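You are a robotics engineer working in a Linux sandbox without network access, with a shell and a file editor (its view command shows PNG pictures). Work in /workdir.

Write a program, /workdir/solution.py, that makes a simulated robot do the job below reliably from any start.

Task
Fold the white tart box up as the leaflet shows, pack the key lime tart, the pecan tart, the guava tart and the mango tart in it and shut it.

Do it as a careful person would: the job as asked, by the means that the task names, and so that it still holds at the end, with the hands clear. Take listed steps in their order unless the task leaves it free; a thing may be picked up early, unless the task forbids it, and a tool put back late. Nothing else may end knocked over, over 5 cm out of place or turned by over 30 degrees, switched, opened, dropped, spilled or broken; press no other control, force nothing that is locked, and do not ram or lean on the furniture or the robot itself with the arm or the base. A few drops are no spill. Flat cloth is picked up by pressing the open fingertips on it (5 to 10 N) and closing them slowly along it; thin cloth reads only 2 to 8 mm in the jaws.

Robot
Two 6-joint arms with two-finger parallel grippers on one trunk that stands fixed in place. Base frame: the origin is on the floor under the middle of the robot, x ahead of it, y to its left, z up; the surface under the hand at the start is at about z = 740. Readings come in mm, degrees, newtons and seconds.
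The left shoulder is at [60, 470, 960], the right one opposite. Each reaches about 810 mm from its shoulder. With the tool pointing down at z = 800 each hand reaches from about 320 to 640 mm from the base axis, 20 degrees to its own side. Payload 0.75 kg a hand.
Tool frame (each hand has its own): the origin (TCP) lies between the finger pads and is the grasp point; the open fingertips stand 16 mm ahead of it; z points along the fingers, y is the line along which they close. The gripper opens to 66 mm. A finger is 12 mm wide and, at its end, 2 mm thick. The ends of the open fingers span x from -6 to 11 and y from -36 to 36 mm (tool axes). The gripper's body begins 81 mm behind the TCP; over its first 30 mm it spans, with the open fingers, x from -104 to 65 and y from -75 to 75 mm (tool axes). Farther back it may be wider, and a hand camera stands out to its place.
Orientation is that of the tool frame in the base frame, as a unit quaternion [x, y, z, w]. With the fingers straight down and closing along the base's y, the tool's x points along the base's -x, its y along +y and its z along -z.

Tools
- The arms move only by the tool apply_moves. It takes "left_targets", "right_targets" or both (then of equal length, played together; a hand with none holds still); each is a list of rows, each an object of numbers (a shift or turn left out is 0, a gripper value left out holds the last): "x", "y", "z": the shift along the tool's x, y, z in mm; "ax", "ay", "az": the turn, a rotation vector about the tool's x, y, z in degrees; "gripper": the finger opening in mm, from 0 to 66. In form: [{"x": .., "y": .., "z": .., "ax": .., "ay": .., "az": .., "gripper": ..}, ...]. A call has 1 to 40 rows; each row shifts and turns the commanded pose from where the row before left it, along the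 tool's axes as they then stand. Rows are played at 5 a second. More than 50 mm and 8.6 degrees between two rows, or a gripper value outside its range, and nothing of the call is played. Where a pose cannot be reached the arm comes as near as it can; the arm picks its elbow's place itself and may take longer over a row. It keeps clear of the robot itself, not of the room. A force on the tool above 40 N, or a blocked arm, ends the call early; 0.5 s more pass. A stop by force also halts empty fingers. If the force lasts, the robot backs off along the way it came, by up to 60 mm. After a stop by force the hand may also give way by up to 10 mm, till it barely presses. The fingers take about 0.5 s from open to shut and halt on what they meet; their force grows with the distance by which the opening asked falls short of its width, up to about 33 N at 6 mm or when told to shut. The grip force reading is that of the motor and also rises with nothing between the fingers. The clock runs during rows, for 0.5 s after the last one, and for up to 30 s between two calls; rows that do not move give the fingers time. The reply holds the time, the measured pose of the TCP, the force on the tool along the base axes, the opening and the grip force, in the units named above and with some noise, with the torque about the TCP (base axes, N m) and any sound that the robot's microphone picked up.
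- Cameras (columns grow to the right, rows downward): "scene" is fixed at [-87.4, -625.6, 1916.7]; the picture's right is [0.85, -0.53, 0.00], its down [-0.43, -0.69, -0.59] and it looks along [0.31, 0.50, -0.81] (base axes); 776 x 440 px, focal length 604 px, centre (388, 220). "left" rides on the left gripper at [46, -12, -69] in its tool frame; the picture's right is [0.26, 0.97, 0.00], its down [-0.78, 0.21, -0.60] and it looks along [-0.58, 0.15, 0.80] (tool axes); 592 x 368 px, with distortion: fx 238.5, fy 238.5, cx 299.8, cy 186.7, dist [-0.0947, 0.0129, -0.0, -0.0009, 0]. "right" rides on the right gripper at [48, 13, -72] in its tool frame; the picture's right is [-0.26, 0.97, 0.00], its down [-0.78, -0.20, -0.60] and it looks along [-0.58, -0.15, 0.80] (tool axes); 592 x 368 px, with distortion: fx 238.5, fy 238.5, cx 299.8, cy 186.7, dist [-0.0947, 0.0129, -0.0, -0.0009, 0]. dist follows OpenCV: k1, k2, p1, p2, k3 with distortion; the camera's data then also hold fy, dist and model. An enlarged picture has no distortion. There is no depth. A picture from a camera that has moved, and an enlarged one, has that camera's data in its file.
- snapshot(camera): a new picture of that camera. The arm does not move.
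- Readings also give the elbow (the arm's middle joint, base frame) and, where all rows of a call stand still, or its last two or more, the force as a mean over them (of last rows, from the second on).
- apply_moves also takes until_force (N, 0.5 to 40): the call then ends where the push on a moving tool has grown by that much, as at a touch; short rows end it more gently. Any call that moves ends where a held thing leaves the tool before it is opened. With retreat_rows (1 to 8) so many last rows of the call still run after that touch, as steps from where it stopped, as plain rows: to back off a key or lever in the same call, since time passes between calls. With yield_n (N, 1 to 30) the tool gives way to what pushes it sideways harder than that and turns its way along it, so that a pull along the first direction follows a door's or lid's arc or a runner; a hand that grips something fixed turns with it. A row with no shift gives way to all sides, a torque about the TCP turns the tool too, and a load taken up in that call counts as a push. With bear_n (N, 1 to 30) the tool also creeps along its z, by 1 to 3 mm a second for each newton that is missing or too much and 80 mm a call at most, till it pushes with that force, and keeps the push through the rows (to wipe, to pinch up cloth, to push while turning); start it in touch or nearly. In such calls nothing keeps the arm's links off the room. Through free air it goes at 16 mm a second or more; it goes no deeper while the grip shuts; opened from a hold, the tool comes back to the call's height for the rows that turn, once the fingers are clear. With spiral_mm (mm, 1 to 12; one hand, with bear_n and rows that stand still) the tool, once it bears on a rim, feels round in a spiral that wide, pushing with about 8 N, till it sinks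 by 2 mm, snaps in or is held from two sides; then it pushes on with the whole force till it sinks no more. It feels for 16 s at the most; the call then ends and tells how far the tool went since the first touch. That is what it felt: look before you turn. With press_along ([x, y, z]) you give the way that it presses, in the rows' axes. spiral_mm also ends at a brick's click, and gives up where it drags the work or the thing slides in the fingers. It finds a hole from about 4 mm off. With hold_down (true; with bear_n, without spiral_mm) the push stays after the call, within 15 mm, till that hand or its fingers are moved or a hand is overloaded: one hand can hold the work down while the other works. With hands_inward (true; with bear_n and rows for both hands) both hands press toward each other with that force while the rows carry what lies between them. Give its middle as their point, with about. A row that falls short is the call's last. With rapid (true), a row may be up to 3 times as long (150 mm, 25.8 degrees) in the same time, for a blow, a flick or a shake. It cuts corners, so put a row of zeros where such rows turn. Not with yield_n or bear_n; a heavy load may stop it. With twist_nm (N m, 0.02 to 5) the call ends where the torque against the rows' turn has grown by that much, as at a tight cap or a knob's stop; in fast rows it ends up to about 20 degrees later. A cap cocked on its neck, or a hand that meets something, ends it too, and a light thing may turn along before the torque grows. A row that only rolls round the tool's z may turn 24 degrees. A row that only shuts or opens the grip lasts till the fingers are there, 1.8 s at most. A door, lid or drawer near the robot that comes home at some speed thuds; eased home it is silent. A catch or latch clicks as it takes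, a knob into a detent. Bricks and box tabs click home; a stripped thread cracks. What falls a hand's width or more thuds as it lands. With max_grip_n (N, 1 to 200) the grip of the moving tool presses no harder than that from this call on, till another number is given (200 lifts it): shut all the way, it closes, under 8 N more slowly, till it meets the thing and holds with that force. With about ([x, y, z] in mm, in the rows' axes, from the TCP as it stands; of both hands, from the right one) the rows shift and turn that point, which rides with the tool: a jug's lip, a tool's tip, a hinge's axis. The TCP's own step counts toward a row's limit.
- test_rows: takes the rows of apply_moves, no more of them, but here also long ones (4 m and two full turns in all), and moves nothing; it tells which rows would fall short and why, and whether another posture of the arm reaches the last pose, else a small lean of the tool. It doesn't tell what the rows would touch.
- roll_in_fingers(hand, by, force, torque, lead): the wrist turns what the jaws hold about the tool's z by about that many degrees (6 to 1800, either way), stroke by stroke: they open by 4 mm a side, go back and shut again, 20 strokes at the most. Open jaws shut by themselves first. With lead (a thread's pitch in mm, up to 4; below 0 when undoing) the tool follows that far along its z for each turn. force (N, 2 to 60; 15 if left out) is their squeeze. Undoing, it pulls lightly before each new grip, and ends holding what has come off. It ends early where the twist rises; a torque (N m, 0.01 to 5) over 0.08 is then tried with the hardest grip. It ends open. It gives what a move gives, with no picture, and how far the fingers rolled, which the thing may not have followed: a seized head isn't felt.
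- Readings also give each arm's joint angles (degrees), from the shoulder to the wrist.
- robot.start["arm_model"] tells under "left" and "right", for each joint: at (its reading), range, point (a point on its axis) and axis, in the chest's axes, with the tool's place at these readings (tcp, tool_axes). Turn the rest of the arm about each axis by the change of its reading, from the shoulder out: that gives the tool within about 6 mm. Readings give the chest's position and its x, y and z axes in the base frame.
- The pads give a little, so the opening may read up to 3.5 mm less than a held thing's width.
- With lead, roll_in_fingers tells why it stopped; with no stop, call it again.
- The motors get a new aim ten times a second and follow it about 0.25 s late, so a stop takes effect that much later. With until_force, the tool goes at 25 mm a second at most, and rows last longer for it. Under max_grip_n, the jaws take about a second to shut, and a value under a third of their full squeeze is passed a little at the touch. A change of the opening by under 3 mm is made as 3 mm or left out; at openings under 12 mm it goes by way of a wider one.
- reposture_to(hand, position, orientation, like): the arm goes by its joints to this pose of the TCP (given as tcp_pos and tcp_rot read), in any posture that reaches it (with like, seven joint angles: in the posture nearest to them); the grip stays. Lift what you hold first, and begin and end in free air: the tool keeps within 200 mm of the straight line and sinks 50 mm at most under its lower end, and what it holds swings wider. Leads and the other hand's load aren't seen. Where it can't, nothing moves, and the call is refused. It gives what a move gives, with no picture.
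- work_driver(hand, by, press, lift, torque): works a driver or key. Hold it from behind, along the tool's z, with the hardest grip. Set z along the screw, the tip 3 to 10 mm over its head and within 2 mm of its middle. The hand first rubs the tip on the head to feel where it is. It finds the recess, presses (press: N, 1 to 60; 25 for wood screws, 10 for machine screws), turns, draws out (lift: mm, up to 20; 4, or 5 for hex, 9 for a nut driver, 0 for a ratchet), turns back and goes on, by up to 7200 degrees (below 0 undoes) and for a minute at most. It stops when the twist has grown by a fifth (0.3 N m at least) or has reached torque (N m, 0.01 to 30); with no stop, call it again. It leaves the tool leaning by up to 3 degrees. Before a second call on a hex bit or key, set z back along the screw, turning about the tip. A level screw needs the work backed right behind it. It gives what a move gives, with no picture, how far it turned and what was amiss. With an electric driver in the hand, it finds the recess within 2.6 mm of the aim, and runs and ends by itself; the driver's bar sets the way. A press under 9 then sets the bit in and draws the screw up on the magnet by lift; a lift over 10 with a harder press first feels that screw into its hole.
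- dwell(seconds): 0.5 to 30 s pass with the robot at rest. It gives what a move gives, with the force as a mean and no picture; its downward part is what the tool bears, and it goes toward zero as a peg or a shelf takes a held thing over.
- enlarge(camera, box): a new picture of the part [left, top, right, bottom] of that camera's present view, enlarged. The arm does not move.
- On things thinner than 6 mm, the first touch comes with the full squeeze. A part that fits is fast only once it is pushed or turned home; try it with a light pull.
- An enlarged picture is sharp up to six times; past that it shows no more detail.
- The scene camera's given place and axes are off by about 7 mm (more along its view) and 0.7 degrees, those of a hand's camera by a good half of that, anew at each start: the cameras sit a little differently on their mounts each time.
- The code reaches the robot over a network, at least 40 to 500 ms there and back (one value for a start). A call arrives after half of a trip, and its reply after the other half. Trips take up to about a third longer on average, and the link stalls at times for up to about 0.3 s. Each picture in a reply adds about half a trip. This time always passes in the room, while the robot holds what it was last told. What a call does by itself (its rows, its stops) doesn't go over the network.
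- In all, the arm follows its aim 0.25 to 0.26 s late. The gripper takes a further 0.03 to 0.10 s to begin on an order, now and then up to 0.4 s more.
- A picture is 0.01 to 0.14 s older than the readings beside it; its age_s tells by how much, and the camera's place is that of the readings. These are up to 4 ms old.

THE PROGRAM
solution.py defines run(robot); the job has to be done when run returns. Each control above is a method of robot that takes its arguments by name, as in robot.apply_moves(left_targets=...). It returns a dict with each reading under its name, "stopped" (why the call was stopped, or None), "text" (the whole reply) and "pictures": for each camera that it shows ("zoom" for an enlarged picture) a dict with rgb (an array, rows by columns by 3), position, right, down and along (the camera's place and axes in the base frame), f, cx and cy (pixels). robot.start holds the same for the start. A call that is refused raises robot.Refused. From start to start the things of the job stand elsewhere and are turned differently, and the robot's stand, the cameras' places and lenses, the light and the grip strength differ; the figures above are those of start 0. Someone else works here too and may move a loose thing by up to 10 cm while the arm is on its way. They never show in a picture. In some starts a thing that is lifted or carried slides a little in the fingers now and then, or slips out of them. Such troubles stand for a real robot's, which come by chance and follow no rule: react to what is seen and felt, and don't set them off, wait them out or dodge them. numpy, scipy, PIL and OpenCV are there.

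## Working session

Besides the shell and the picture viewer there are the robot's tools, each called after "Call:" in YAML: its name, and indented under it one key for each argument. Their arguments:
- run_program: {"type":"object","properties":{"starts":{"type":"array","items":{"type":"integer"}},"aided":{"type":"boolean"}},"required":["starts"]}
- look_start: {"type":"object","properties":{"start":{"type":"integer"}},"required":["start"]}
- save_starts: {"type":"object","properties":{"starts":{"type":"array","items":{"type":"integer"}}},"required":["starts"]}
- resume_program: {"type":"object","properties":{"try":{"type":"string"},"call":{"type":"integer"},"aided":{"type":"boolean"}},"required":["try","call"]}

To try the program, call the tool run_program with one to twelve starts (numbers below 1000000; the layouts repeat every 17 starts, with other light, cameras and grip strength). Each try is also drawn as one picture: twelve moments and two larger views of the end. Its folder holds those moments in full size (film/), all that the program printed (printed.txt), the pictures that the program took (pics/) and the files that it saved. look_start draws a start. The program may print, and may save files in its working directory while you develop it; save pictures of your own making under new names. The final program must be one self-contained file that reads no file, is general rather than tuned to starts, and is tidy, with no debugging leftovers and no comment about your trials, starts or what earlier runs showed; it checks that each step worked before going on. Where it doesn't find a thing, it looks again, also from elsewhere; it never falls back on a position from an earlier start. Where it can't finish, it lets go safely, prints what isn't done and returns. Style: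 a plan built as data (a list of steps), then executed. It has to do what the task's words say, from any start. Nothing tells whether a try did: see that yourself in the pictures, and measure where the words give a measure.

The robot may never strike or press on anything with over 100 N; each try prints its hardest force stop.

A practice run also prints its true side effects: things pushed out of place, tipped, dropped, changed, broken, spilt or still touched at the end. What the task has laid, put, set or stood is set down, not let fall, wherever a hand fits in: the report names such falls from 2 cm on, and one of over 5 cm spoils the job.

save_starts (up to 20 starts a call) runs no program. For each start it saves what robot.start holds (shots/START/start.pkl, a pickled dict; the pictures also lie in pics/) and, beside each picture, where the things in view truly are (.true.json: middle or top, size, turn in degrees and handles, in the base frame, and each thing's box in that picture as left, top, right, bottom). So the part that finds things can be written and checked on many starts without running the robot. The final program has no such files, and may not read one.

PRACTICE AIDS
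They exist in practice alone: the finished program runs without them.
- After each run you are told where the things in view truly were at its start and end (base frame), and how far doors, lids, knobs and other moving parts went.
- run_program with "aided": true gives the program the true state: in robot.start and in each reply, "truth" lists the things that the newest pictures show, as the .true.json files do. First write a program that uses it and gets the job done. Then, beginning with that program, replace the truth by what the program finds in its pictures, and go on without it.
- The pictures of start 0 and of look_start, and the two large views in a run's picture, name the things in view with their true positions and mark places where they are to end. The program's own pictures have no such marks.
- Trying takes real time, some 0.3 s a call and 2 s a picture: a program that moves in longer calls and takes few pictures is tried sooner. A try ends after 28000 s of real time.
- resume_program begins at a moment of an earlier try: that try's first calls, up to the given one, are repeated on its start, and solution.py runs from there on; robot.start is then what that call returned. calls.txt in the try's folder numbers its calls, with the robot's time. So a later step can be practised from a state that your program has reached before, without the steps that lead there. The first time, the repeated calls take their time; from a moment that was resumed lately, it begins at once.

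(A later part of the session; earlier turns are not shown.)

Call:
run_program:
  starts: [1001,7002]
  aided: true

```text
start 1001: the program ran to its end; ended at 91 s after 49 calls; force stops 0; side effects: none; picture: runs/082_start1001/film.png
truly, at the start (base frame, mm): white tart box middle [333.0, 292.0, 741.0], turned -155.0 degrees; key lime tart middle [408.0, -203.0, 754.0], turned 126.0 degrees; white tart box inside top [333.0, 290.0, 743.0], turned -155.0 degrees; pecan tart middle [360.0, -136.0, 754.0], turned 151.0 degrees; guava tart middle [342.0, -251.0, 754.0], turned 176.0 degrees; mango tart middle [294.0, -184.0, 754.0], turned -159.0 degrees; white tart box right back ear middle [270.0, 145.0, 741.0], turned to 0.0 degrees (shut 90.0, open 0.0); white tart box right lid wing middle [325.0, 52.0, 741.0], turned to 0.0 degrees (shut 90.0, open 0.0); white tart box back wall middle [378.0, 194.0, 741.0], turned to -0.0 degrees (shut 90.0, open 0.0); white tart box lid middle [421.0, 100.0, 741.0], turned to 0.0 degrees (shut 90.0, open 0.0); white tart box right side middle [225.0, 243.0, 741.0], turned to 0.0 degrees (shut 90.0, open 0.0); small baking tin middle [351.0, -193.0, 744.0], turned 126.0 degrees; white tart box lid flap middle [462.0, 11.0, 741.0], turned to 0.0 degrees (shut 90.0, open 0.0); white tart box left lid wing middle [520.0, 142.0, 741.0], turned to 0.0 degrees (shut 90.0, open 0.0); white tart box left back ear middle [485.0, 244.0, 741.0], turned to 0.0 degrees (shut 90.0, open 0.0); white tart box left side middle [440.0, 341.0, 741.0], turned to 0.0 degrees (shut 90.0, open 0.0)
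truly, at the end (base frame, mm): white tart box middle [333.0, 292.0, 741.0], turned -155.0 degrees; key lime tart middle [408.0, -203.0, 754.0], turned 126.0 degrees; pecan tart middle [360.0, -136.0, 754.0], turned 151.0 degrees; guava tart middle [342.0, -251.0, 754.0], turned 176.0 degrees; mango tart middle [294.0, -184.0, 754.0], turned -159.0 degrees; white tart box lid middle [421.0, 100.0, 741.0], turned to 0.0 degrees (shut 90.0, open 0.0); white tart box right lid wing middle [325.0, 52.0, 741.0], turned to 0.0 degrees (shut 90.0, open 0.0); white tart box back wall middle [378.0, 194.0, 741.0], turned to -0.0 degrees (shut 90.0, open 0.0); white tart box right back ear middle [270.0, 145.0, 741.0], turned to 0.0 degrees (shut 90.0, open 0.0); white tart box lid flap middle [462.0, 11.0, 741.0], turned to 0.0 degrees (shut 90.0, open 0.0); white tart box left lid wing middle [520.0, 142.0, 741.0], turned to 0.0 degrees (shut 90.0, open 0.0); white tart box left back ear middle [485.0, 244.0, 741.0], turned to 0.0 degrees (shut 90.0, open 0.0); white tart box right side middle [225.0, 243.0, 741.0], turned to 0.0 degrees (shut 90.0, open 0.0); white tart box left front ear middle [395.0, 439.0, 741.0], turned to -0.0 degrees (shut 90.0, open 0.0); white tart box left side middle [440.0, 341.0, 741.0], turned to 0.0 degrees (shut 90.0, open 0.0); white tart box front wall middle [287.0, 390.0, 741.0], turned to -0.0 degrees (shut 90.0, open 0.0)
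truly, parts that move: white tart box right back ear turns from 90 (shut) to 0 (open) degrees: 0 at the start, 0 to 0 on the way, 0 at the end; white tart box right lid wing turns from 90 (shut) to 0 (open) degrees: 0 at the start, 0 to 0 on the way, 0 at the end; white tart box back wall turns from 90 (shut) to 0 (open) degrees: -0 at the start, -0 to -0 on the way, -0 at the end; white tart box lid turns from 90 (shut) to 0 (open) degrees: 0 at the start, 0 to 0 on the way, 0 at the end; white tart box right side turns from 90 (shut) to 0 (open) degrees: 0 at the start, 0 to 0 on the way, 0 at the end; white tart box lid flap turns from 90 (shut) to 0 (open) degrees: 0 at the start, 0 to 0 on the way, 0 at the end; white tart box left lid wing turns from 90 (shut) to 0 (open) degrees: 0 at the start, 0 to 0 on the way, 0 at the end; white tart box left back ear turns from 90 (shut) to 0 (open) degrees: 0 at the start, 0 to 0 on the way, 0 at the end
measure the leaflet: the leaflet is not where it seemed to be
measure the leaflet: the leaflet is not where it seemed to be
measure the leaflet: the leaflet is not where it seemed to be
measure the leaflet: the leaflet is not where it seemed to be
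measure the leaflet: the leaflet is not where it seemed to be
GAVE UP at 3 measure the leaflet
ended at step 29, call 49, 90s, real 97s, cpu 25s, 211 MB

start 7002: the program ran to its end; ended at 119 s after 42 calls; force stops 0; side effects: tb sheet was pushed out of place; picture: runs/082_start7002/film.png
truly, at the start (base frame, mm): white tart box middle [333.0, 292.0, 741.0], turned -155.0 degrees; key lime tart middle [408.0, -203.0, 754.0], turned 126.0 degrees; white tart box inside top [333.0, 290.0, 743.0], turned -155.0 degrees; pecan tart middle [360.0, -136.0, 754.0], turned 151.0 degrees; guava tart middle [342.0, -251.0, 754.0], turned 176.0 degrees; mango tart middle [294.0, -184.0, 754.0], turned -159.0 degrees; small baking tin middle [351.0, -193.0, 744.0], turned 126.0 degrees; white tart box right back ear middle [270.0, 145.0, 741.0], turned to 0.0 degrees (shut 90.0, open 0.0); white tart box right lid wing middle [325.0, 52.0, 741.0], turned to 0.0 degrees (shut 90.0, open 0.0); white tart box back wall middle [378.0, 194.0, 741.0], turned to -0.0 degrees (shut 90.0, open 0.0); white tart box lid middle [421.0, 100.0, 741.0], turned to 0.0 degrees (shut 90.0, open 0.0); white tart box lid flap middle [462.0, 11.0, 741.0], turned to 0.0 degrees (shut 90.0, open 0.0); white tart box right side middle [225.0, 243.0, 741.0], turned to 0.0 degrees (shut 90.0, open 0.0); white tart box left lid wing middle [520.0, 142.0, 741.0], turned to 0.0 degrees (shut 90.0, open 0.0); white tart box left back ear middle [485.0, 244.0, 741.0], turned to 0.0 degrees (shut 90.0, open 0.0); white tart box left side middle [440.0, 341.0, 741.0], turned to 0.0 degrees (shut 90.0, open 0.0)
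truly, at the end (base frame, mm): white tart box middle [333.0, 292.0, 741.0], turned -155.0 degrees; key lime tart middle [512.0, -330.0, 754.0], turned 104.0 degrees; white tart box inside top [333.0, 290.0, 743.0], turned -155.0 degrees; pecan tart middle [484.0, -251.0, 754.0], turned 133.0 degrees; guava tart middle [447.0, -341.0, 754.0], turned 141.0 degrees; mango tart middle [430.0, -265.0, 754.0], turned 175.0 degrees; small baking tin middle [483.0, -297.0, 744.0], turned 92.0 degrees; white tart box front wall middle [287.0, 390.0, 741.0], turned to -0.0 degrees (shut 90.0, open 0.0); white tart box wall top middle [275.0, 418.0, 741.0], turned to -0.0 degrees (shut 90.0, open 0.0); white tart box left front ear middle [395.0, 439.0, 741.0], turned to -0.0 degrees (shut 90.0, open 0.0); white tart box inner wall middle [263.0, 444.0, 741.0], turned to -0.0 degrees (shut 90.0, open 0.0); white tart box left side middle [440.0, 341.0, 741.0], turned to 0.0 degrees (shut 90.0, open 0.0); white tart box right side middle [225.0, 243.0, 741.0], turned to 0.0 degrees (shut 90.0, open 0.0); white tart box back wall middle [378.0, 194.0, 741.0], turned to -0.0 degrees (shut 90.0, open 0.0); tart box leaflet middle [626.0, 359.0, 873.0], turned -73.0 degrees; white tart box left back ear middle [485.0, 244.0, 741.0], turned to 0.0 degrees (shut 90.0, open 0.0)
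truly, parts that move: white tart box right back ear turns from 90 (shut) to 0 (open) degrees: 0 at the start, 0 to 0 on the way, 0 at the end; white tart box right lid wing turns from 90 (shut) to 0 (open) degrees: 0 at the start, 0 to 0 on the way, 0 at the end; white tart box back wall turns from 90 (shut) to 0 (open) degrees: -0 at the start, -0 to -0 on the way, -0 at the end; white tart box lid turns from 90 (shut) to 0 (open) degrees: 0 at the start, 0 to 0 on the way, 0 at the end; white tart box lid flap turns from 90 (shut) to 0 (open) degrees: 0 at the start, 0 to 0 on the way, 0 at the end; white tart box right side turns from 90 (shut) to 0 (open) degrees: 0 at the start, 0 to 0 on the way, 0 at the end; white tart box left lid wing turns from 90 (shut) to 0 (open) degrees: 0 at the start, 0 to 0 on the way, 0 at the end; white tart box left back ear turns from 90 (shut) to 0 (open) degrees: 0 at the start, 0 to 0 on the way, 0 at the end
ended at step 5, call 42, 118s, real 117s, cpu 22s, 245 MB
```

```bash
cd /workdir; for d in runs/082*; do echo $d; grep -v "   go\|calibrate miss\|refine box" $d/log.txt | cut -c1-200 | head -32; done; grep -h "refine leaflet" runs/07[678]*/log.txt | cut -c1-120 | awk '{print $5,$6}' | sort | awk '{printf "%s %s; ",$1,$2}'
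```

```text
runs/082_start1001
#0 t=0 STEP 0 find the leaflet
#1 t=0   refine leaflet None 0.98/141 [539.1 329.1  17.4] moved [ 3.1 -2.9 -0.6] 
#1 t=0   -> ok 
#1 t=0 STEP 1 find the blank
#2 t=0   -> ok 
#2 t=0 STEP 2 calibrate the arms
#24 t=59   -> ok 
#24 t=59   errors left [ 1.4  0.3 -0.4 -3.3 -0.8 -2.6 -0.9  0.6 -0.1  1.3 -0.4 -3.4  0.1  0.   0.   0.2 -0.1]
#24 t=59   errors right [ 0.8 -0.1 -0.1 -1.8 -1.  -1.2  0.9 -0.5  1.5  2.9  2.5  3.1  0.1 -0.4 -0.1 -0.   0.3]
#24 t=59 STEP 3 measure the leaflet
#28 t=68   refine leaflet left 0.35/59 [542.  330.7  17. ] moved [-2.1  1.6 -0.4] 
#29 t=68   refine leaflet None 0.80/115 [539.2 329.4  17.5] moved [ 3.2 -2.6 -0.5] 
#29 t=68   -> FAILED the leaflet is not where it seemed to be
#29 t=68 STEP 3 measure the leaflet
#33 t=74   refine leaflet left 0.34/60 [542.  330.5  17. ] moved [ 2.8  1.1 -0.5] 
#34 t=74   refine leaflet None 0.80/115 [538.5 328.7  17.6] moved [ 2.5 -3.3 -0.4] 
#34 t=74   -> FAILED the leaflet is not where it seemed to be
#34 t=74 STEP 3 measure the leaflet
#38 t=79   refine leaflet left 0.35/60 [542.1 330.3  17. ] moved [-1.4  1.6 -0.7] 
#39 t=79   refine leaflet None 0.82/118 [538.4 328.7  17.6] moved [ 2.4 -3.3 -0.4] 
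#39 t=79   -> FAILED the leaflet is not where it seemed to be
#39 t=79 STEP 3 measure the leaflet
#43 t=84   refine leaflet left 0.34/60 [542.1 330.6  17. ] moved [-1.3  2.  -0.7] 
#44 t=84   refine leaflet None 0.79/114 [538.9 329.2  17.5] moved [ 2.9 -2.8 -0.5] 
#44 t=84   -> FAILED the leaflet is not where it seemed to be
#44 t=84 STEP 3 measure the leaflet
#48 t=90   refine leaflet left 0.35/60 [542.3 330.6  17. ] moved [-1.6  1.4 -0.6] 
#49 t=90   refine leaflet None 0.79/114 [538.5 328.8  17.6] moved [ 2.5 -3.2 -0.4] 
#49 t=90   -> FAILED the leaflet is not where it seemed to be
#49 t=90 GAVE UP
#49 t=90 END 29
runs/082_start7002
#0 t=0 STEP 0 find the leaflet
#1 t=0   refine leaflet None 0.91/126 [532.9 337.1  17.4] moved [20.9 -6.9 -0.6] 
#1 t=0   -> ok 
#1 t=0 STEP 1 find the blank
#2 t=0   -> ok 
#2 t=0 STEP 2 calibrate the arms
#24 t=73   -> ok 
#24 t=73   errors left [ 1.4  0.6 -0.4 -3.4 -1.  -2.3 -0.8 -0.1 -0.2 -0.9 -2.4  3.6  0.1  0.2  0.1  0.  -0.3]
#24 t=73   errors right [ 0.9  0.2 -0.4 -1.9 -0.8 -0.7  0.8  0.1 -0.2 -1.8 -1.  -4.5  0.1  0.   0.   0.   0. ]
#24 t=73 STEP 3 measure the leaflet
#28 t=83   refine leaflet left 0.74/130 [540.9 330.5  16.9] moved [ 3.   3.4 -0.4] 
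#28 t=83   -> ok 
#28 t=83 STEP 4 move the tin out of the way
#31 t=93   refine tin right 0.96/73 [ 355.1 -192.6   35.6] moved [ 1.1  1.4 -0.4] ([351.0, -193.0], 126.0)
#33 t=101   refine tin right 0.97/30 [ 355.6 -193.3   35.4] moved [ 0.5 -0.7 -0.2] ([351.0, -193.0], 126.0)
#42 t=118   refine tin right 0.93/52 [ 488.  -295.9    2. ] moved [-2.  -1.9  2. ] ([483.0, -297.0], 92.0)
#42 t=118   -> ok 
#42 t=118 END 5
None 0.53/77; None 0.64/82; None 0.66/81; None 0.66/83; None 0.71/102; None 0.81/117; None 0.82/118; None 0.88/126; None 0.90/106; None 0.94/135; None 0.94/135; None 0.94/135; None 0.94/136; None 0.95/137; None 0.96/138; None 0.97/139; None 0.97/139; None 0.98/141; None 0.98/141; None 0.99/142; None 0.99/143; None 0.99/143; None 0.99/143; None 0.99/143; None 1.00/144; None 1.00/144; None 1.00/144; None 1.00/144; None 1.00/144; None 1.00/144; None 1.00/144; None 1.00/144; None 1.00/144; left 0.45/76; left 0.47/75; left 0.58/136; left 0.58/137; left 0.62/120; left 0.62/133; left 0.63/130; left 0.67/121; left 0.68/129; left 0.73/122; left 0.75/160; left 0.77/137; left 0.80/164; left 0.84/107; left 0.85/170; left 0.85/183; left 0.86/173; left 0.94/137; left 0.94/168; left 0.97/171; left 0.97/208; left 0.98/197; left 0.98/203; left 0.98/215; left 0.99/147; left 0.99/168; left 0.99/176; left 0.99/224; left 0.99/233; left 0.99/247; left 1.00/169; left 1.00/197; left 1.00/206; left 1.00/225; 
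```

```bash
cd /workdir; ls; wc -l src/*; cat dev/mk.sh; ls runs | tail -30
```

```text
__pycache__
dev
pics
runs
shots
solution.py
src
start0
  431 src/a_kin.py
  455 src/b_vision.py
  419 src/c_scripts.py
  315 src/d_work.py
  468 src/e_plan.py
 2088 total
#!/bin/bash
# usage: mk.sh "python lines appended"   (no argument: the clean solution)
cd /workdir
if [ $# -eq 0 ]; then cat src/*.py > solution.py; else (cat src/*.py dev/wrap.py; echo "$1") > solution.py; fi
python3 -m py_compile solution.py && python3 -c "import runpy; runpy.run_path('solution.py')" && echo built
078_start219
078_start224
078_start229
078_start236
078_start253
079_start214
080_start300
080_start301
080_start302
080_start303
080_start304
080_start305
080_start306
080_start307
080_start308
080_start309
080_start310
080_start311
081_start1001
081_start2003
081_start312
081_start313
081_start314
081_start315
081_start316
081_start4005
081_start7002
081_start9001
082_start1001
082_start7002
```

```bash
cd /workdir; cat src/e_plan.py
```

```text
# ---------------------------------------------------------------- finding things and calibrating

MIDDLE_OF_TABLE = {'x': 400., 'y': 200., 'yaw': 0.}


def first_sight(job, thing, around, spread, turns, target):
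    """Looks for a thing in the scene picture, then through the hand cameras."""
    eyes = (('scene', None), ('left', (330, 250, 1160)), ('right', (330, -100, 1140)), ('left', (330, 60, 1140)))
    for camera, eye in eyes:
        view, slack = (job.view_from(camera, eye, target), (8, 3)) if eye else (job.view(camera), (3, 0.5))
        state = search(thing, [view], around, spread, 12, turns)
        fit = refine(thing, [view], state, {'x': 10, 'y': 10, 'yaw': 4}, slack, (12, 8, 5, 3, 2))
        if fit.share > 0.55 and fit.count > 50:
            return fit.state
    raise Trouble('not to be seen')


def find_leaflet(job):
    far_half = {**MIDDLE_OF_TABLE, 'x': 620.}
    job.leaflet = first_sight(job, LEAFLET, far_half, (180, 360), range(-45, 46, 3), (650, 200, 860))


def find_blank(job):
    flat = dict.fromkeys(BOX.names[1:], 0.)
    job.box = first_sight(job, BOX, {**MIDDLE_OF_TABLE, **flat}, (190, 330), range(0, 360, 4), (400, 200, TABLE))


def varied_poses(job, side, count):
    """Poses that show a camera much of the blank's outline, as unlike each other and those before as can be."""
    arm, things, (R, origin) = job.arms[side], job.obstacles(side), placed(job.box)
    outline = BOX.points[BOX.cut] @ R.T + origin
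    outline = outline[outline[:, 0] > TABLE_EDGE[1]]

    def in_view(q):
        eye, axes = arm.camera(q)
        local = (outline - eye) @ axes
        inside = np.all(np.abs(local[:, :2]) < local[:, 2:] * (1.2, 0.72), axis=1)
        return np.sum(inside & ~arm.solids(q, 66)[0].blocks(eye, outline - eye))
    aims = [gaze(arm, target + far * np.r_[np.multiply(cs(bearing), cs(tilt)[1]), cs(tilt)[0]], target, azimuth)
            for target in origin + np.outer((-40, 70, 170), R[:, 1])
            for far, tilt in ((190, 12), (200, 35), (260, 25), (250, 50), (380, 50))
            for bearing in range(0, 360, 45) for azimuth in range(0, 360, 45)]
    poses = np.array([q for q in arm.easy_poses(aims) if abs(q[3]) < 100 and abs(q[5]) < 150])
    near = np.array([np.linalg.norm(arm.camera(q)[0] - origin - 70 * R[:, 1]) for q in poses])
    taken, chosen = job.poses_tried[side], []
    while len(chosen) < count and len(poses):
        unlike = [np.linalg.norm((poses - q) * (2, 2, 2, 1, 1, 0.5), axis=1) for q in taken + chosen]
        k = np.argmax(np.min(unlike, 0) / near ** 1.5 if unlike else -np.linalg.norm(poses - UNWOUND, axis=1))
        if in_view(poses[k]) > 70 and gap(arm.solids(poses[k], 66), things) > (40 if job.sightings else 55):
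            chosen.append(poses[k])
        poses, near = np.delete(poses, k, 0), np.delete(near, k)
    taken += chosen
    return sorted(chosen, key=lambda q: q[5])


def calibrate_arms(job, count=5):
    """Each camera sees the flat blank from several poses; the arms' errors are then what makes all views agree."""
    state, views, matches = dict(job.box), [], {}

    def include(view):
        view.p, view.R = job.arms[view.side].camera(view.q)
        match = match_blank(view, state)
        if match:
            matches[view] = match

    def agree():
        return calibrate(job.arms, job.sightings + [(state, list(matches.values()))])
    for side, arm in job.arms.items():
        job.retire(job.other(side).side)
        for q in varied_poses(job, side, count):
            with contextlib.suppress(Unreachable):
                job.travel(side, Aim(*arm.tip(q), 66))
                views.append(job.view(side, leaflet_solids(job.leaflet)))
                include(views[-1])
                if views[-1] in matches:
                    agree()
                    job.box = dict(state)
    for view in views:
        include(view)
    while all(sum(view.side == side for view in matches) > count / 2 for side in SIDES):
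        misses = agree()
        if misses.max() < 1.6:
            job.box = dict(state)
            job.sightings.append((state, list(matches.values())))
            return
        del matches[list(matches)[misses[-len(matches):].argmax()]]
    job.sightings = []
    for arm in job.arms.values():
        arm.errors = np.zeros_like(arm.errors)
    find_blank(job)
    raise Trouble('the views of the blank disagree')


def measure_leaflet(job):
    R, origin = placed(job.leaflet)
    views = [job.view_from('left', (300, origin[1] + y, 1000), origin + R @ (40, y, 80)) for y in (-90, 90)]
    rough = search(LEAFLET, views, job.leaflet, (60, 60), 5, range(-8, 9, 2))
    fit = refine(LEAFLET, views, rough, {'x': 8, 'y': 8, 'yaw': 3})
    if fit.share < 0.4:
        find_leaflet(job)
        raise Trouble('the leaflet is not where it seemed to be')
    job.leaflet = fit.state


def over_tin(job, *more):
    """Views from above: of the tin where it was last seen, then all over the right of the table."""
    job.retire('left')
    places = [(job.tin['x'], job.tin['y'], 230, 130)] if job.tin else []
    for x, y, high, spread in [*places, (420, -200, 340, 260), *more, (420, -40, 300, 240), (420, -380, 300, 240)]:
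        yield job.view_from('right', (x - 30, y - 50, TABLE + high), (x, y, TABLE)), {'x': x, 'y': y}, (spread, spread)


def find_tin(job):
    for view, around, spread in itertools.chain(over_tin(job), over_tin(job)):
        yaw = job.tin['yaw'] if job.tin else 0
        state = search(TIN, [view], {**around, 'yaw': yaw}, spread, 6, range(-45, 45, 3))
        fit = refine(TIN, [view], state, {'x': 6, 'y': 6, 'yaw': 3})
        if fit.share > 0.6 and fit.count > 35:
            job.tin = {**fit.state, 'yaw': yaw + wrap(fit.state['yaw'] - yaw, 90)}
            return
    raise Trouble('the tin is not to be seen')


# ---------------------------------------------------------------- the tin and the tarts

FLAVOURS = ('key lime', 'pecan', 'guava', 'mango')
PLACES = ((-34, 30), (34, 30), (-34, -30), (34, -30))
TIN_LINE = -105.  # the front of the blank and the hand that lifts it need the table up to here
TIN_CORNER = (490., -205.)  # where the tin's left rim is clear of a blank that is turned round


def slide_tin(job, goal):
    """The right hand pinches the tin's rim, between two tarts, and slides it to a goal."""
    for _ in range(3):
        R = placed(job.tin)[0]
        out = min((X, Y, -X, -Y), key=lambda v: (R @ v + placed(goal)[0] @ v)[1])
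        closing = max((out, -out), key=lambda v: (R @ v)[1])

        def at(state, height, push=0):
            aim = touch(84 * out + height * Z, leaning(0, 0, closing), grip=26, push=-push * Z)
            return carried(aim, *placed(state))
        job.travel('right', at(job.tin, 75))
        fit = refine(TIN, [job.view('right')], job.tin, {'x': 6, 'y': 6, 'yaw': 3})
        if fit.share > 0.5 and np.linalg.norm(spot(fit.state) - spot(job.tin)) < 6:
            job.tin_home = job.tin_home or fit.state
            job.settle('right', at(fit.state, 28))
            job.go({'right': [at(fit.state, 4), at(fit.state, 4, 1.5)]}, step=6)
            job.stay('right', 6, 0, squeeze=25)
            way = [posed(pose) for pose in np.linspace(pose_of(fit.state), pose_of(goal), 8)]
            job.go({'right': [at(state, 4)._replace(grip=0) for state in way]}, step=10, spin=3, carrying=True)
            job.tin = dict(goal)
            job.stay('right', 3, 22)
            job.go({'right': [at(goal, 70)]}, free=True)
        find_tin(job)
        if np.linalg.norm(spot(job.tin) - spot(goal)) < 14 and abs(job.tin['yaw'] - goal['yaw']) < 10:
            return
    raise Trouble('the tin did not follow')


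def is_reversed(box):
    """Whether the lid lies to the right."""
    return abs(wrap(box['yaw'])) > 90


def clear_tin(job):
    find_tin(job)
    x, line = TIN_CORNER if is_reversed(job.box) else (job.tin['x'], TIN_LINE)
    if tin_solids(job.tin)[0].points()[:, 1].max() > line + 10:
        slide_tin(job, {'x': x, 'y': line - 95, 'yaw': job.tin['yaw'] - wrap(job.tin['yaw'], 90)})


def return_tin(job):
    """Slides the tin back to where it stood, if it was moved, after pushing the shut box out of its way."""
    home = job.tin_home
    if not home:
        return
    find_tin(job)
    if np.linalg.norm(spot(job.tin) - spot(home)) < 20 and abs(job.tin['yaw'] - home['yaw']) < 15:
        return
    for _ in range(3):
        ahead = placed(job.box)[0][:2, 1]
        far = 0
        while gap(BOX.solids(posed(spot(job.box) + far * ahead, job.box)), tin_solids(home)) <= 12:
            far += 10
        if not far:
            return slide_tin(job, home)
        if job.clicks < 2:
            break
        job.play(push_box(far + 5))
        job.box = posed(spot(job.box) + (far + 5) * ahead, job.box)
        job.look()
    raise Trouble('the box is in the way')


def on_floor(job, tart):
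    """Where a tart lies, in the box's axes."""
    R, origin = placed(job.box)
    return ((placed(tart)[1] - origin) @ R)[:2]


def lies_at(job, tart, places):
    return any(np.linalg.norm(on_floor(job, tart) - place) < 16 for place in places)


def find_tart(job, name, filled):
    """The tart of a flavour, and those round it. All go in, so if none seems to have that flavour, another will do."""
    found = []
    for view, around, spread in over_tin(job, (*spot(job.box), 250, 90)):
        tarts = find_tarts(view, around, spread)
        found += [(tart, [other for other in tarts if other is not tart])
                  for tart in tarts if not lies_at(job, tart, filled)]
        for tart, others in found:
            if tart['flavour'] == name:
                return tart, others
    if not found:
        raise Trouble(f'the {name} tart is not to be seen')
    return found[0]


def tart_grip(point, height, grip=None):
    """In the box's axes: the hold on a tart whose foot is at a height over a point."""
    return touch(np.add(point, (0, 0, height + 17)), leaning(0, 14, -X), (2, 0, -10), grip)


def over_tart(tart, yaw, height, grip=None):
    return carried(tart_grip((0, 0, 4), height, grip), rot(Z, yaw), placed(tart)[1])


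def roomiest_yaw(job, tart, others, width):
    """The turn of the hand that leaves its open fingers the most room between the other tarts and the box."""
    arm, things = job.arms['right'], BOX.solids(job.box) + leaflet_solids(job.leaflet)

    def merit(turned):
        aim = over_tart(tart, job.box['yaw'] + turned, 0)
        hand = hand_solid('right', aim.tip, aim.R, width)
        low = hand.points()[hand.points()[:, 2] < TABLE + 28, :2]
        rooms = [np.linalg.norm(low - spot(other), axis=1).min() - 25 for other in others]
        reachable = len(arm.easy_poses([aim, over_tart(tart, job.box['yaw'] + turned, 70)])) == 2
        return min(10, gap([hand], things), *rooms) - 0.03 * abs(turned) - 50 * (not reachable)
    return job.box['yaw'] + max(range(-90, 91, 15), key=merit)


def still_there(job, tart, slack):
    for seen in find_tarts(job.view('right'), tart, (12, 12)):
        if np.linalg.norm(spot(seen) - spot(tart)) < slack:
            return seen
    raise Moved('the tart seems to have moved')


def pick_tart(job, name, filled):
    """Closes the fingers gently on a tart, after two more looks on the way. Returns it, and its hold by height."""
    arm = job.arms['right']
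    tart, others = find_tart(job, name, filled)
    width = 60 if np.abs(on_floor(job, tart)).max() < 90 else 66
    yaw = roomiest_yaw(job, tart, others, width)
    job.travel('right', over_tart(tart, yaw, 70, width))
    tart = still_there(job, tart, 10)
    job.settle('right', over_tart(tart, yaw, 26), 2.5)
    if job.wary:
        still_there(job, tart, 4)
    job.go({'right': [over_tart(tart, yaw, 0)]}, step=8)
    if arm.tip(arm.q_read)[0][2] - arm.tip()[0][2] > 5:
        raise Trouble('the fingers have met something')
    job.stay('right', 10, 0, squeeze=3.5)
    if not 36 < arm.width < 52:
        raise Trouble(f'no hold on the {name} tart')
    return tart, functools.partial(over_tart, tart, yaw)


def lay_tart(place):
    """The way of a tart over the front wall and down to its place."""
    point = np.r_[place, CARD]
    before = np.array([place[0], -125, CARD])
    return [tart_grip(before, height) for height in (30, 66)] + [tart_grip(point, height) for height in (66, 28, 0)]


def packing():
    return [move('right', [aim._replace(grip=58) for place in PLACES for aim in lay_tart(place)])]


def pack(job, k):
    job.position(lambda box: packing(), PACKING)
    tart, at = pick_tart(job, FLAVOURS[k], PLACES[:k])
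    *before, above, low, down = [carried(aim, *placed(job.box)) for aim in lay_tart(PLACES[k])]
    way = [at(35), *before] if on_floor(job, tart)[1] < -110 else [at(66)]
    job.held = [at(35), at(0)]
    job.go({'right': way}, step=20, free=True, carrying=True)
    job.held = [*way[::-1], at(0)]
    if job.wary:
        job.glance('right')
    job.go({'right': [above]}, step=20, free=True, carrying=True)
    job.held = [low, down]
    job.settle('right', low, 2.5, carrying=True)
    job.go({'right': [down]}, step=8)
    job.held = None
    job.stay('right', 4, 58)
    job.go({'right': [Aim(down.tip - 85 * down.R[:, 2], down.R)]}, step=15)


def packed(job, k):
    R, origin = placed(job.box)
    goal = origin + R @ np.r_[PLACES[k], 0]
    for eye in ((0, -45, 230), (-PLACES[k][0], -70, 260)):
        view = job.view_from('right', origin + R @ eye, goal)
        if any(lies_at(job, tart, [PLACES[k]]) for tart in find_tarts(view, posed(goal[:2]), (12, 12))):
            return True
    return False


# ---------------------------------------------------------------- the plan

Step = namedtuple('Step', 'name act check', defaults=(None,))

# Places of the box (x, y, yaw) where both arms work with ease.
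FAR_SIDE, NEAR_SIDE, EARS, FRONT, PACKING = (342, 127, 0), (402, 95, -3), (372, 138, -3), (345, 125, -2), (348, 18, -8)


def fold(name, build, usual, wanted, also=lambda box: {}, loose=()):
    """A step that plays a script.

    wanted: for some creases, the least, the likely and the greatest angle afterwards.
    also: what else the script changes. loose: creases that are measured first, for they may have swung."""
    def act(job):
        job.position(build, usual)
        if loose:
            job.look(also=loose)
        job.play(build(job.box))
        job.box.update({crease: likely for crease, (_, likely, _) in wanted.items()})
        job.box.update(also(job.box))

    def check(job):
        seen = job.look(wanted, [crease for crease in also(job.box) if crease[0] == 'ear'])
        return seen and all(least <= job.box[crease] <= most for crease, (least, _, most) in wanted.items())
    return Step(name, act, check)


def turn_round(job):
    if is_reversed(job.box):
        job.carry(np.array(FAR_SIDE, float), [s for s in (1, -1) if job.box['side', s] > 70])


def right_way_round(job):
    if is_reversed(job.box) or job.troubled:
        job.look()
    return not is_reversed(job.box)


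def side_step(s, usual):
    return fold('raise a side', lambda box: raise_side(box, s), usual, {('side', s): (87, 91, 104)},
                lambda box: {('ear', s, end): -35 for end in (1, -1)})


def ear_step(s, end):
    ear = ('ear', s, end)
    return fold('fold an ear in', lambda box: fold_ear(box, s, end), EARS, {ear: (78, 88, 108)}, loose=[ear])


def wing_step(name, build, s, angles):
    return fold(name, lambda box: build(box, s), PACKING, {('wing', s): angles})


def tart_step(k):
    return Step(f'pack the {FLAVOURS[k]} tart', lambda job: pack(job, k), lambda job: packed(job, k))


def rolled(box):
    return posed(spot(box) - LATCH_PULL * placed(box)[0][:2, 1], {'rim': 82, 'inner': 98})


def click_in(job):
    if job.clicks < 2:
        job.position(lambda box: click_tabs(), PACKING)
        job.play(click_tabs())
        job.look()


def shut(job):
    job.position(shut_lid, PACKING)
    job.play(shut_lid(job.box))


def is_shut(job):
    return job.look(['lid']) and job.box['back'] + job.box['lid'] > 174


SURVEY = [Step('find the leaflet', find_leaflet),
          Step('find the blank', find_blank),
          Step('calibrate the arms', calibrate_arms),
          Step('measure the leaflet', measure_leaflet),
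          Step('move the tin out of the way', clear_tin)]


def plan(far):
    """far: the side of the blank that lies away from the robot. If that is its left, the blank is turned round."""
    square = (80, 90, 100)
    return [
        Step('put the blank within reach', lambda job: job.position(lambda box: raise_side(box, far), FAR_SIDE)),
        Step('calibrate the arms there', calibrate_arms),
        side_step(far, FAR_SIDE),
        Step('turn the lid to the left', turn_round, right_way_round),
        side_step(-far, NEAR_SIDE if far > 0 else FAR_SIDE),
        *[ear_step(s, end) for s in (-1, 1) for end in (1, -1)],
        fold('raise the front wall', lambda box: raise_front(), FRONT, {'front': (35, 50, 80)}),
        fold('roll the inner wall over', roll_front, FRONT, {'front': square}, rolled),
        Step('click the tabs in', click_in, lambda job: job.clicks >= 2),
        fold('press the front wall home', lambda box: press_rim(), PACKING, {'front': square},
             lambda box: {'rim': 90, 'inner': 90}),
        fold('raise the back wall', lambda box: raise_back(), PACKING, {'back': (30, 41, 70), 'lid': (-5, 8, 30)}),
        *[wing_step('fold a wing in', twist_wing, s, (42, 60, 110)) for s in (1, -1)],
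        *[wing_step('crease a wing', crease_wing, s, (86, 94, 125)) for s in (1, -1)],
        fold('fold the flap in', bend_flap, PACKING, {'flap': (42, 54, 80)}),
        *[tart_step(k) for k in range(len(FLAVOURS))],
        Step('shut the lid', shut, is_shut)]


TIDYING = [Step('put the tin back', return_tin),
           Step('take the hands away', lambda job: [job.retire(side) for side in SIDES])]


def attempt(job, step):
    """Does a step once and says whether it worked."""
    job.troubled = None
    if job.lost:
        job.look()
    try:
        step.act(job)
    except Trouble as trouble:
        print(f'{step.name}: {trouble}')
        job.troubled = trouble
        if isinstance(trouble, Slipped):
            job.held = None
        job.let_go()
        if isinstance(trouble, Moved):
            before, job.wary = spot(job.box), False
            job.look()
            job.wary = np.linalg.norm(spot(job.box) - before) > 6
            return False
    return step.check(job) if step.check else not job.troubled


def achieve(job, step):
    job.wary = True
    for _ in range(5):
        try:
            if attempt(job, step):
                return True
        except (Trouble, ValueError) as trouble:  # ValueError: a fit or a choice had nothing to work on
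            print(f'{step.name}: {trouble}')
            job.let_go()
    return False


def execute(job, steps):
    """Does steps in their order until one fails; returns the names of those that are not done."""
    return [step.name for step in itertools.dropwhile(functools.partial(achieve, job), steps)]


def run(robot):
    job = Job(robot)
    left = execute(job, SURVEY)
    if left:
        left.append('fold, pack and shut the box')
    else:
        left = execute(job, plan(-1 if is_reversed(job.box) else 1))
    left += [step.name for step in TIDYING if not achieve(job, step)]
    print('Not done: ' + '; '.join(left) if left else 'The box is folded, packed and shut.')
```

```bash
cd /workdir; cat src/d_work.py
```

```text
# ---------------------------------------------------------------- where a script fits

TOP = solid(np.eye(3), (0, 0, 0), ((170, -500, TABLE - 30), (800, 800, TABLE)))
TRUNK_RADIUS = 85.
POSE = ('x', 'y', 'yaw')
AMPLE, ENOUGH = 22., 9.


def posed(values, state=None):
    return {**(state or {}), **dict(zip(POSE, values))}


def pose_of(state):
    return np.array([state[name] for name in POSE], float)


class Room:
    """The room that the arms and the card have during a script, depending on where the box lies."""

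    def __init__(self, job, script, nearest=295):
        self.job, self.aims, self.nearest = job, aims_of(script), nearest
        self.hands = np.concatenate([hand_solid(side, aim.tip, aim.R, aim.grip).points() for side, aim in self.aims])
        self.card = BOX.edge(posed((0, 0, 0), job.box)) - TABLE * Z

    def margins(self, pose):
        R, origin = placed(posed(pose))
        near, reach, turning = dict.fromkeys(SIDES, UNWOUND), dict.fromkeys(SIDES, AMPLE), AMPLE
        for side, aim in self.aims:
            arm, aim = self.job.arms[side], carried(aim, R, origin)
            reach[side] = min(reach[side], arm.spare_reach(aim))
            if arm.spare_reach(aim) > -5:
                near[side] = arm.solve(aim, near[side])
                turning = min(turning, 2 * spare_turn(near[side]) - 6)
        hands, card = self.hands @ R.T + origin, self.card @ R.T + origin
        others = leaflet_solids(self.job.leaflet) + tin_solids(self.job.tin)
        from_trunk = np.linalg.norm(card[:, :2], axis=1).min() - TRUNK_RADIUS
        own = [*reach.values(), turning, pose[0] - self.nearest, PLATE.distance(hands) - 6, from_trunk]
        return np.array(own + [s.distance(points) + slack for s in others for points, slack in ((hands, 0), (card, 5))])

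    def least(self, pose):
        return self.margins(pose).min()

    def lack(self, pose):
        return (np.maximum(AMPLE - self.margins(pose), 0) ** 3).sum()

    def best(self, usual, turning=True):
        """The pose near a usual one that has ample room, or else the most; found by ever finer steps."""
        @functools.lru_cache(maxsize=None)
        def cost(change):
            return self.lack(usual + np.array(change) / (1, 1, 3)) + 0.04 * np.dot(change, change)
        ways = np.array(list(itertools.product((0, -1, 1), (0, -1, 1), (0, -1, 1) if turning else (0,))))
        change = (0, 0, 0)
        for step in (32, 16, 8, 4, 2):
            last = None
            while change != last and cost(change) > 0:
                last, change = change, min(map(tuple, change + ways * step), key=cost)
        return usual + np.array(change) / (1, 1, 3)

    def route(self, start, goal):
        """Poses that lead the box to a goal: the roomiest way through a grid about the direct one, then smoothed."""
        count = int(max(np.linalg.norm(goal[:2] - start[:2]) / 50, abs(goal[2] - start[2]) / 5)) + 1
        grid = np.array(list(itertools.product(range(-100, 76, 25), range(-250, 251, 25), [0])))
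        costs, ways = np.zeros(1), start[None, None]
        for poses in [*(direct + grid for direct in np.linspace(start, goal, count + 1)[1:-1]), goal[None]]:
            swerves = np.linalg.norm(poses[:, None] - ways[:, -1] - (goal - start) / count, axis=2)
            totals = costs + (swerves / 6) ** 4
            costs = totals.min(1) + [self.lack(pose) for pose in poses]
            ways = np.concatenate([ways[totals.argmin(1)], poses[:, None]], axis=1)
        way = ways[0]
        for k in [*range(1, count)] * 2:
            way[k] = self.best((way[k - 1] + way[k + 1]) / 2, False)
        return way


# ---------------------------------------------------------------- working at the table

def gaze(arm, eye, target, azimuth):
    """The aim that puts a hand's camera at a place and has a target in the open part of its picture."""
    R = frame(target - eye, np.r_[cs(azimuth), 0]) @ rot(Y, 16)
    return Aim(eye - R @ (arm.mount[0] - TIP * Z), R, 66)


def rest(side):
    return Aim(np.array([330, 380 if side == 'left' else -380, 1040.]), leaning(0, 0, Y))


# Where each camera looks from, and at what, from the middle of the box.
ON_BASE = {'right': ((0, -190, 230), (0, -20, 10)), 'left': ((0, 110, 270), (0, 40, 0))}
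ON_LID = {'right': ((0, -160, 250), (0, 60, 60)), 'left': ((0, 140, 400), (0, 130, 100))}
WALLS = ('front', 'back', 'lid', ('side', 1), ('side', -1))


class Job(Rig):
    """What is known of the things on the table, and the means to move among them and to move them."""

    def __init__(self, robot):
        super().__init__(robot)
        self.box = self.leaflet = self.tin = self.tin_home = self.held = self.troubled = None
        self.sightings, self.poses_tried = [], {side: [] for side in SIDES}
        self.wary, self.lost = True, False

    def obstacles(self, side):
        known = ((self.box, BOX.solids), (self.leaflet, leaflet_solids), (self.tin, tin_solids))
        return [TOP, PLATE] + self.other(side).solids() + [s for state, solids in known if state for s in solids(state)]

    def travel(self, side, aim):
        """Goes to an aim by the joints, as directly as the things round it allow."""
        arm, things = self.arms[side], self.obstacles(side)
        ends, width = (arm.q, arm.joints(aim)), arm.width if aim.grip is None else aim.grip
        rooms = [(arm.tip(q)[0], gap(arm.solids(q, width), things)) for q in ends]
        if gap(arm.solids(ends[1], width), self.other(side).solids()) < 5:
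            raise Unreachable('the other arm is in the way')

        def lifted(q, level):
            tip, R = arm.tip(q)
            higher = Aim(np.r_[tip[:2], max(tip[2], level)], R)
            return arm.solve(higher, q) if arm.spare_reach(higher) > 0 else q

        def through(corners):
            path = []
            for a, b in zip(corners, corners[1:]):
                far = np.linalg.norm(arm.tip(b)[0] - arm.tip(a)[0])
                count = int(np.ceil(max(np.abs(b - a).max() / 6.5, far / 36) - 1e-6))
                path += [a + (b - a) * k / count for k in range(1, count + 1)]
            return path or [corners[-1]]

        def lack(path):
            return max(max(min(25, *(room + 0.3 * np.linalg.norm(arm.tip(q)[0] - tip) for tip, room in rooms))
                           - gap(arm.solids(q, width), things), 3 - spare_turn(q)) for q in path)
        aside = arm.joints(rest(side))
        detours = [[]] + [[np.r_[aside[:5], q[5]] for q in ends]]
        tried = []
        for detour, level in itertools.product(detours, (0, 850, 910, 980, 1060)):
            path = through([ends[0], lifted(ends[0], level), *detour, lifted(ends[1], level), ends[1]])
            tried.append((lack(path), path))
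            if tried[-1][0] < 4:
                break
        worst, path = min(tried, key=lambda option: option[0])
        if worst > 15:
            raise Unreachable(f'no free way for the {side} hand')
        self.go({side: [Aim(*arm.tip(q), aim.grip) for q in path]}, 45, 8, free=True, squeeze=200)
        if np.linalg.norm(arm.tip(arm.q_read)[0] - aim.tip) > 15:
            arm.take_up()
            self.settle(side, aim)

    def retire(self, side):
        if np.linalg.norm(self.arms[side].tip()[0] - rest(side).tip) > 10:
            self.travel(side, rest(side))

    def vantage(self, side, eye, target):
        """Takes a camera to a place, or as near to it as the arm goes with ease."""
        arm, things = self.arms[side], self.obstacles(side)
        for share in (0, 0.12, 0.25, 0.45, 0.7):
            place = eye + (rest(side).tip + 60 * Z - eye) * share
            poses = arm.easy_poses([gaze(arm, place, target, azimuth) for azimuth in range(0, 360, 30)])
            for q in sorted(poses, key=lambda q: np.abs(q - arm.q).max() + 0.3 * abs(q[5])):
                if gap(arm.solids(q, 66), things) > 28:
                    return self.travel(side, Aim(*arm.tip(q), 66))
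        self.retire(side)

    def view_from(self, side, eye, target):
        self.vantage(side, np.array(eye, float), np.array(target, float))
        return self.view(side)

    def fit_box(self, views, spread, creases):
        """Fits the box near its last known state; if some creases aren't plainly as thought, tries all their angles."""
        def fitted(state):
            doubts = {name: 3 for name in BOX.names[1:] if state[name] or name in creases}
            return refine(BOX, views, state, {'x': 5, 'y': 5, 'yaw': 2, **doubts})
        state = self.box
        if spread > 50:
            state = search(BOX, views, state, (spread, spread), 10, range(-36, 37, 4))
        fit = fitted(search(BOX, views, state, (min(spread, 50),) * 2, 4, range(-8, 9, 2)))
        if 'lid' in creases or not all(shown(fit, crease, 0.6) for crease in creases):
            state = fit.state
            for crease in creases:
                state = search_crease(views, state, crease)
            fit = max(fit, fitted(state), key=lambda option: option.count * option.share)
        return fit

    def look(self, creases=(), also=()):
        """Measures the box with both cameras, from other places too if need be. Says whether the creases were made out.

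        An ear, wing or flap stands out plainly unless it is folded in, so one that shows nowhere is taken to be so."""
        eyes, self.lost = ON_LID if self.box['back'] > 20 or self.box['flap'] else ON_BASE, True
        for swing, higher in ((0, 0), (35, 50), (-35, 100)):
            origin = placed(self.box)[1]
            for side, (eye, target) in eyes.items():
                self.vantage(side, origin + rot(Z, swing) @ eye + higher * Z, origin + target)
            views = [self.view(side, leaflet_solids(self.leaflet)) for side in eyes]
            fits = (self.fit_box(views, spread, [*creases, *also]) for spread in (44, 150))
            fit = next((fit for fit in fits if fit.share > 0.58 and fit.count > 60), None)
            if fit:
                unseen = [name for name in (*creases, *also) if not shown(fit, name, 0.5 if name in WALLS else 0.33)]
                self.box, self.lost = {**fit.state, **{crease: self.box[crease] for crease in unseen}}, False
                if not set(unseen) & set(creases):
                    return True
        if self.lost:
            raise Trouble('the box cannot be made out')
        return not set(unseen) & set(creases) & set(WALLS)

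    def glance(self, side):
        fit = refine(BOX, [self.view(side)], self.box, {'x': 6, 'y': 6, 'yaw': 2})
        looked_for = sum(len(m.found) for m in fit.matches)
        if looked_for > 25 and (fit.share < 0.35 or np.linalg.norm(spot(fit.state) - spot(self.box)) > 8):
            raise Moved('the box seems to have moved')

    def play(self, script):
        R, origin = placed(self.box)
        aims = [(side, carried(aim, R, origin)) for side, aim in aims_of(script)]
        for side, arm in self.arms.items():
            others = [hand_solid(s, aim.tip, aim.R, aim.grip) for s, aim in aims if s != side]
            if len(others) == len(aims) or others and gap(arm.solids(), others[::3]) < 45:
                self.retire(side)
        for part in script:
            if isinstance(part, Travel):
                self.travel(part.side, carried(part.aim, R, origin))
            elif isinstance(part, Move):
                aims = {side: [carried(aim, R, origin) for aim in some] for side, some in part.aims.items()}
                self.go(aims, **part.options)
            elif isinstance(part, Grip):
                self.stay(part.side, part.rows, part.width, squeeze=part.squeeze)
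                if self.arms[part.side].width < 0.6:
                    raise Trouble('the fingers shut on nothing')
            elif isinstance(part, Wait):
                self.call('dwell', seconds=part.seconds)
            elif self.wary:
                self.glance(part.side)

    def let_go(self):
        """Sets down a tart in hand, eases off, opens the fingers a little and draws both hands back along them."""
        way, self.held = self.held, None
        if way:
            with contextlib.suppress(Trouble):
                self.go({'right': way}, step=12)
        for side, arm in self.arms.items():
            tip, R = arm.tip()
            if gap(arm.solids()[:1], self.obstacles(side)) < 20:
                back = [Aim(tip - far * R[:, 2], R) for far in (20, 45, 70)]
                with contextlib.suppress(Trouble):
                    self.go({side: [Aim(tip, R)] * 2})
                    self.stay(side, 3, min(arm.width + 16, 66), squeeze=200)
                    self.go({side: [Aim(tip, R)] + [aim for aim in back if arm.spare_reach(aim) > 0]}, step=12)

    def position(self, build, usual):
        """Has the box lie where a script fits, near its usual place if it must be moved."""
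        for _ in range(7):
            room, standing = Room(self, build(self.box)), [s for s in (1, -1) if self.box['side', s] > 70]
            here = pose_of(self.box)
            if room.least(here) > ENOUGH:
                return
            goal = room.best(np.r_[usual[:2], usual[2] if standing else here[2]], bool(standing))
            if room.least(here) > room.least(goal) - 4:
                return
            if standing:
                self.carry(goal, standing)
            else:
                self.drag(goal[:2])
            self.look()
        raise Trouble('the box cannot be put where there is room')

    def drag(self, goal):
        """Slides the flat blank some way toward a place, under the left fingertips."""
        shift = goal - spot(self.box)
        far, way = min(np.linalg.norm(shift), 110), np.r_[unit(shift), 0] @ placed(self.box)[0]

        def script(point, closing):
            down = hold('left', point, leaning(0, 0, closing), 8, 66)[0]
            pressed = down[-1].aims['left'][-1]
            end = pressed._replace(tip=pressed.tip + far * way)
            return [*down,
                    move('left', [end._replace(push=end.push + 4 * way)], step=8),
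                    move('left', [Aim(end.tip, end.R)]),
                    move('left', [Aim(end.tip + 60 * Z, end.R)], free=True)]
        options = [script(np.array([x, y, CARD]), closing)
                   for x in (0, -45, 45) for y in (35, 170, -40) for closing in (Y, -Y, X, -X)]
        self.play(max(options, key=lambda option: Room(self, option, 0).margins(pose_of(self.box))[[0, 2, 4, 6]].min()))
        self.box = posed(spot(self.box) + 0.75 * far * unit(shift), self.box)

    def carry(self, goal, standing):
        """The left hand pinches a standing side and slides the box to a goal."""
        options, turned = [], wrap(goal[2] - self.box['yaw'])
        for s, closing, more in itertools.product(standing, (1, -1), (turned, turned - np.sign(turned) * 360)):
            above, on = grasp_side(self.box, s, closing)
            room = Room(self, [move('left', [above, on])], 220)
            start = self.arms['left'].easy_poses([carried(on, *placed(self.box))])
            if start and abs(more) < 230 and abs(start[0][5] + more) < 200:
                poses = room.route(pose_of(self.box), np.r_[goal[:2], self.box['yaw'] + more])
                aims = [carried(on, *placed(posed(pose))) for pose in poses[1:]]
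                if self.follows('left', start[0], aims):
                    options.append((min(15, *map(room.least, poses)) - 0.01 * abs(start[0][5]), above, on, aims))
        if not options:
            raise Unreachable('no hold to carry the box by')
        _, above, on, aims = max(options, key=lambda option: option[0])
        self.play([Travel('left', above), Look('left'), move('left', [on], free=True), Grip('left', 0, 4, 200)])
        self.go({'left': aims}, step=12, spin=3, carrying=True)
        self.settle('left', aims[-1], carrying=True)
        self.box = posed(goal, self.box)
        self.stay('left', 3, 36)
        self.go({'left': [carried(above._replace(grip=None), *placed(self.box))]}, free=True)

    def follows(self, side, q, aims):
        try:
            for aim in aims:
                q = self.arms[side].joints(aim, q)
        except Unreachable:
            return False
        return True


def shown(fit, crease, least):
    count, share = support(fit, BOX.beyond(crease))
    return count >= 6 and share > least
```

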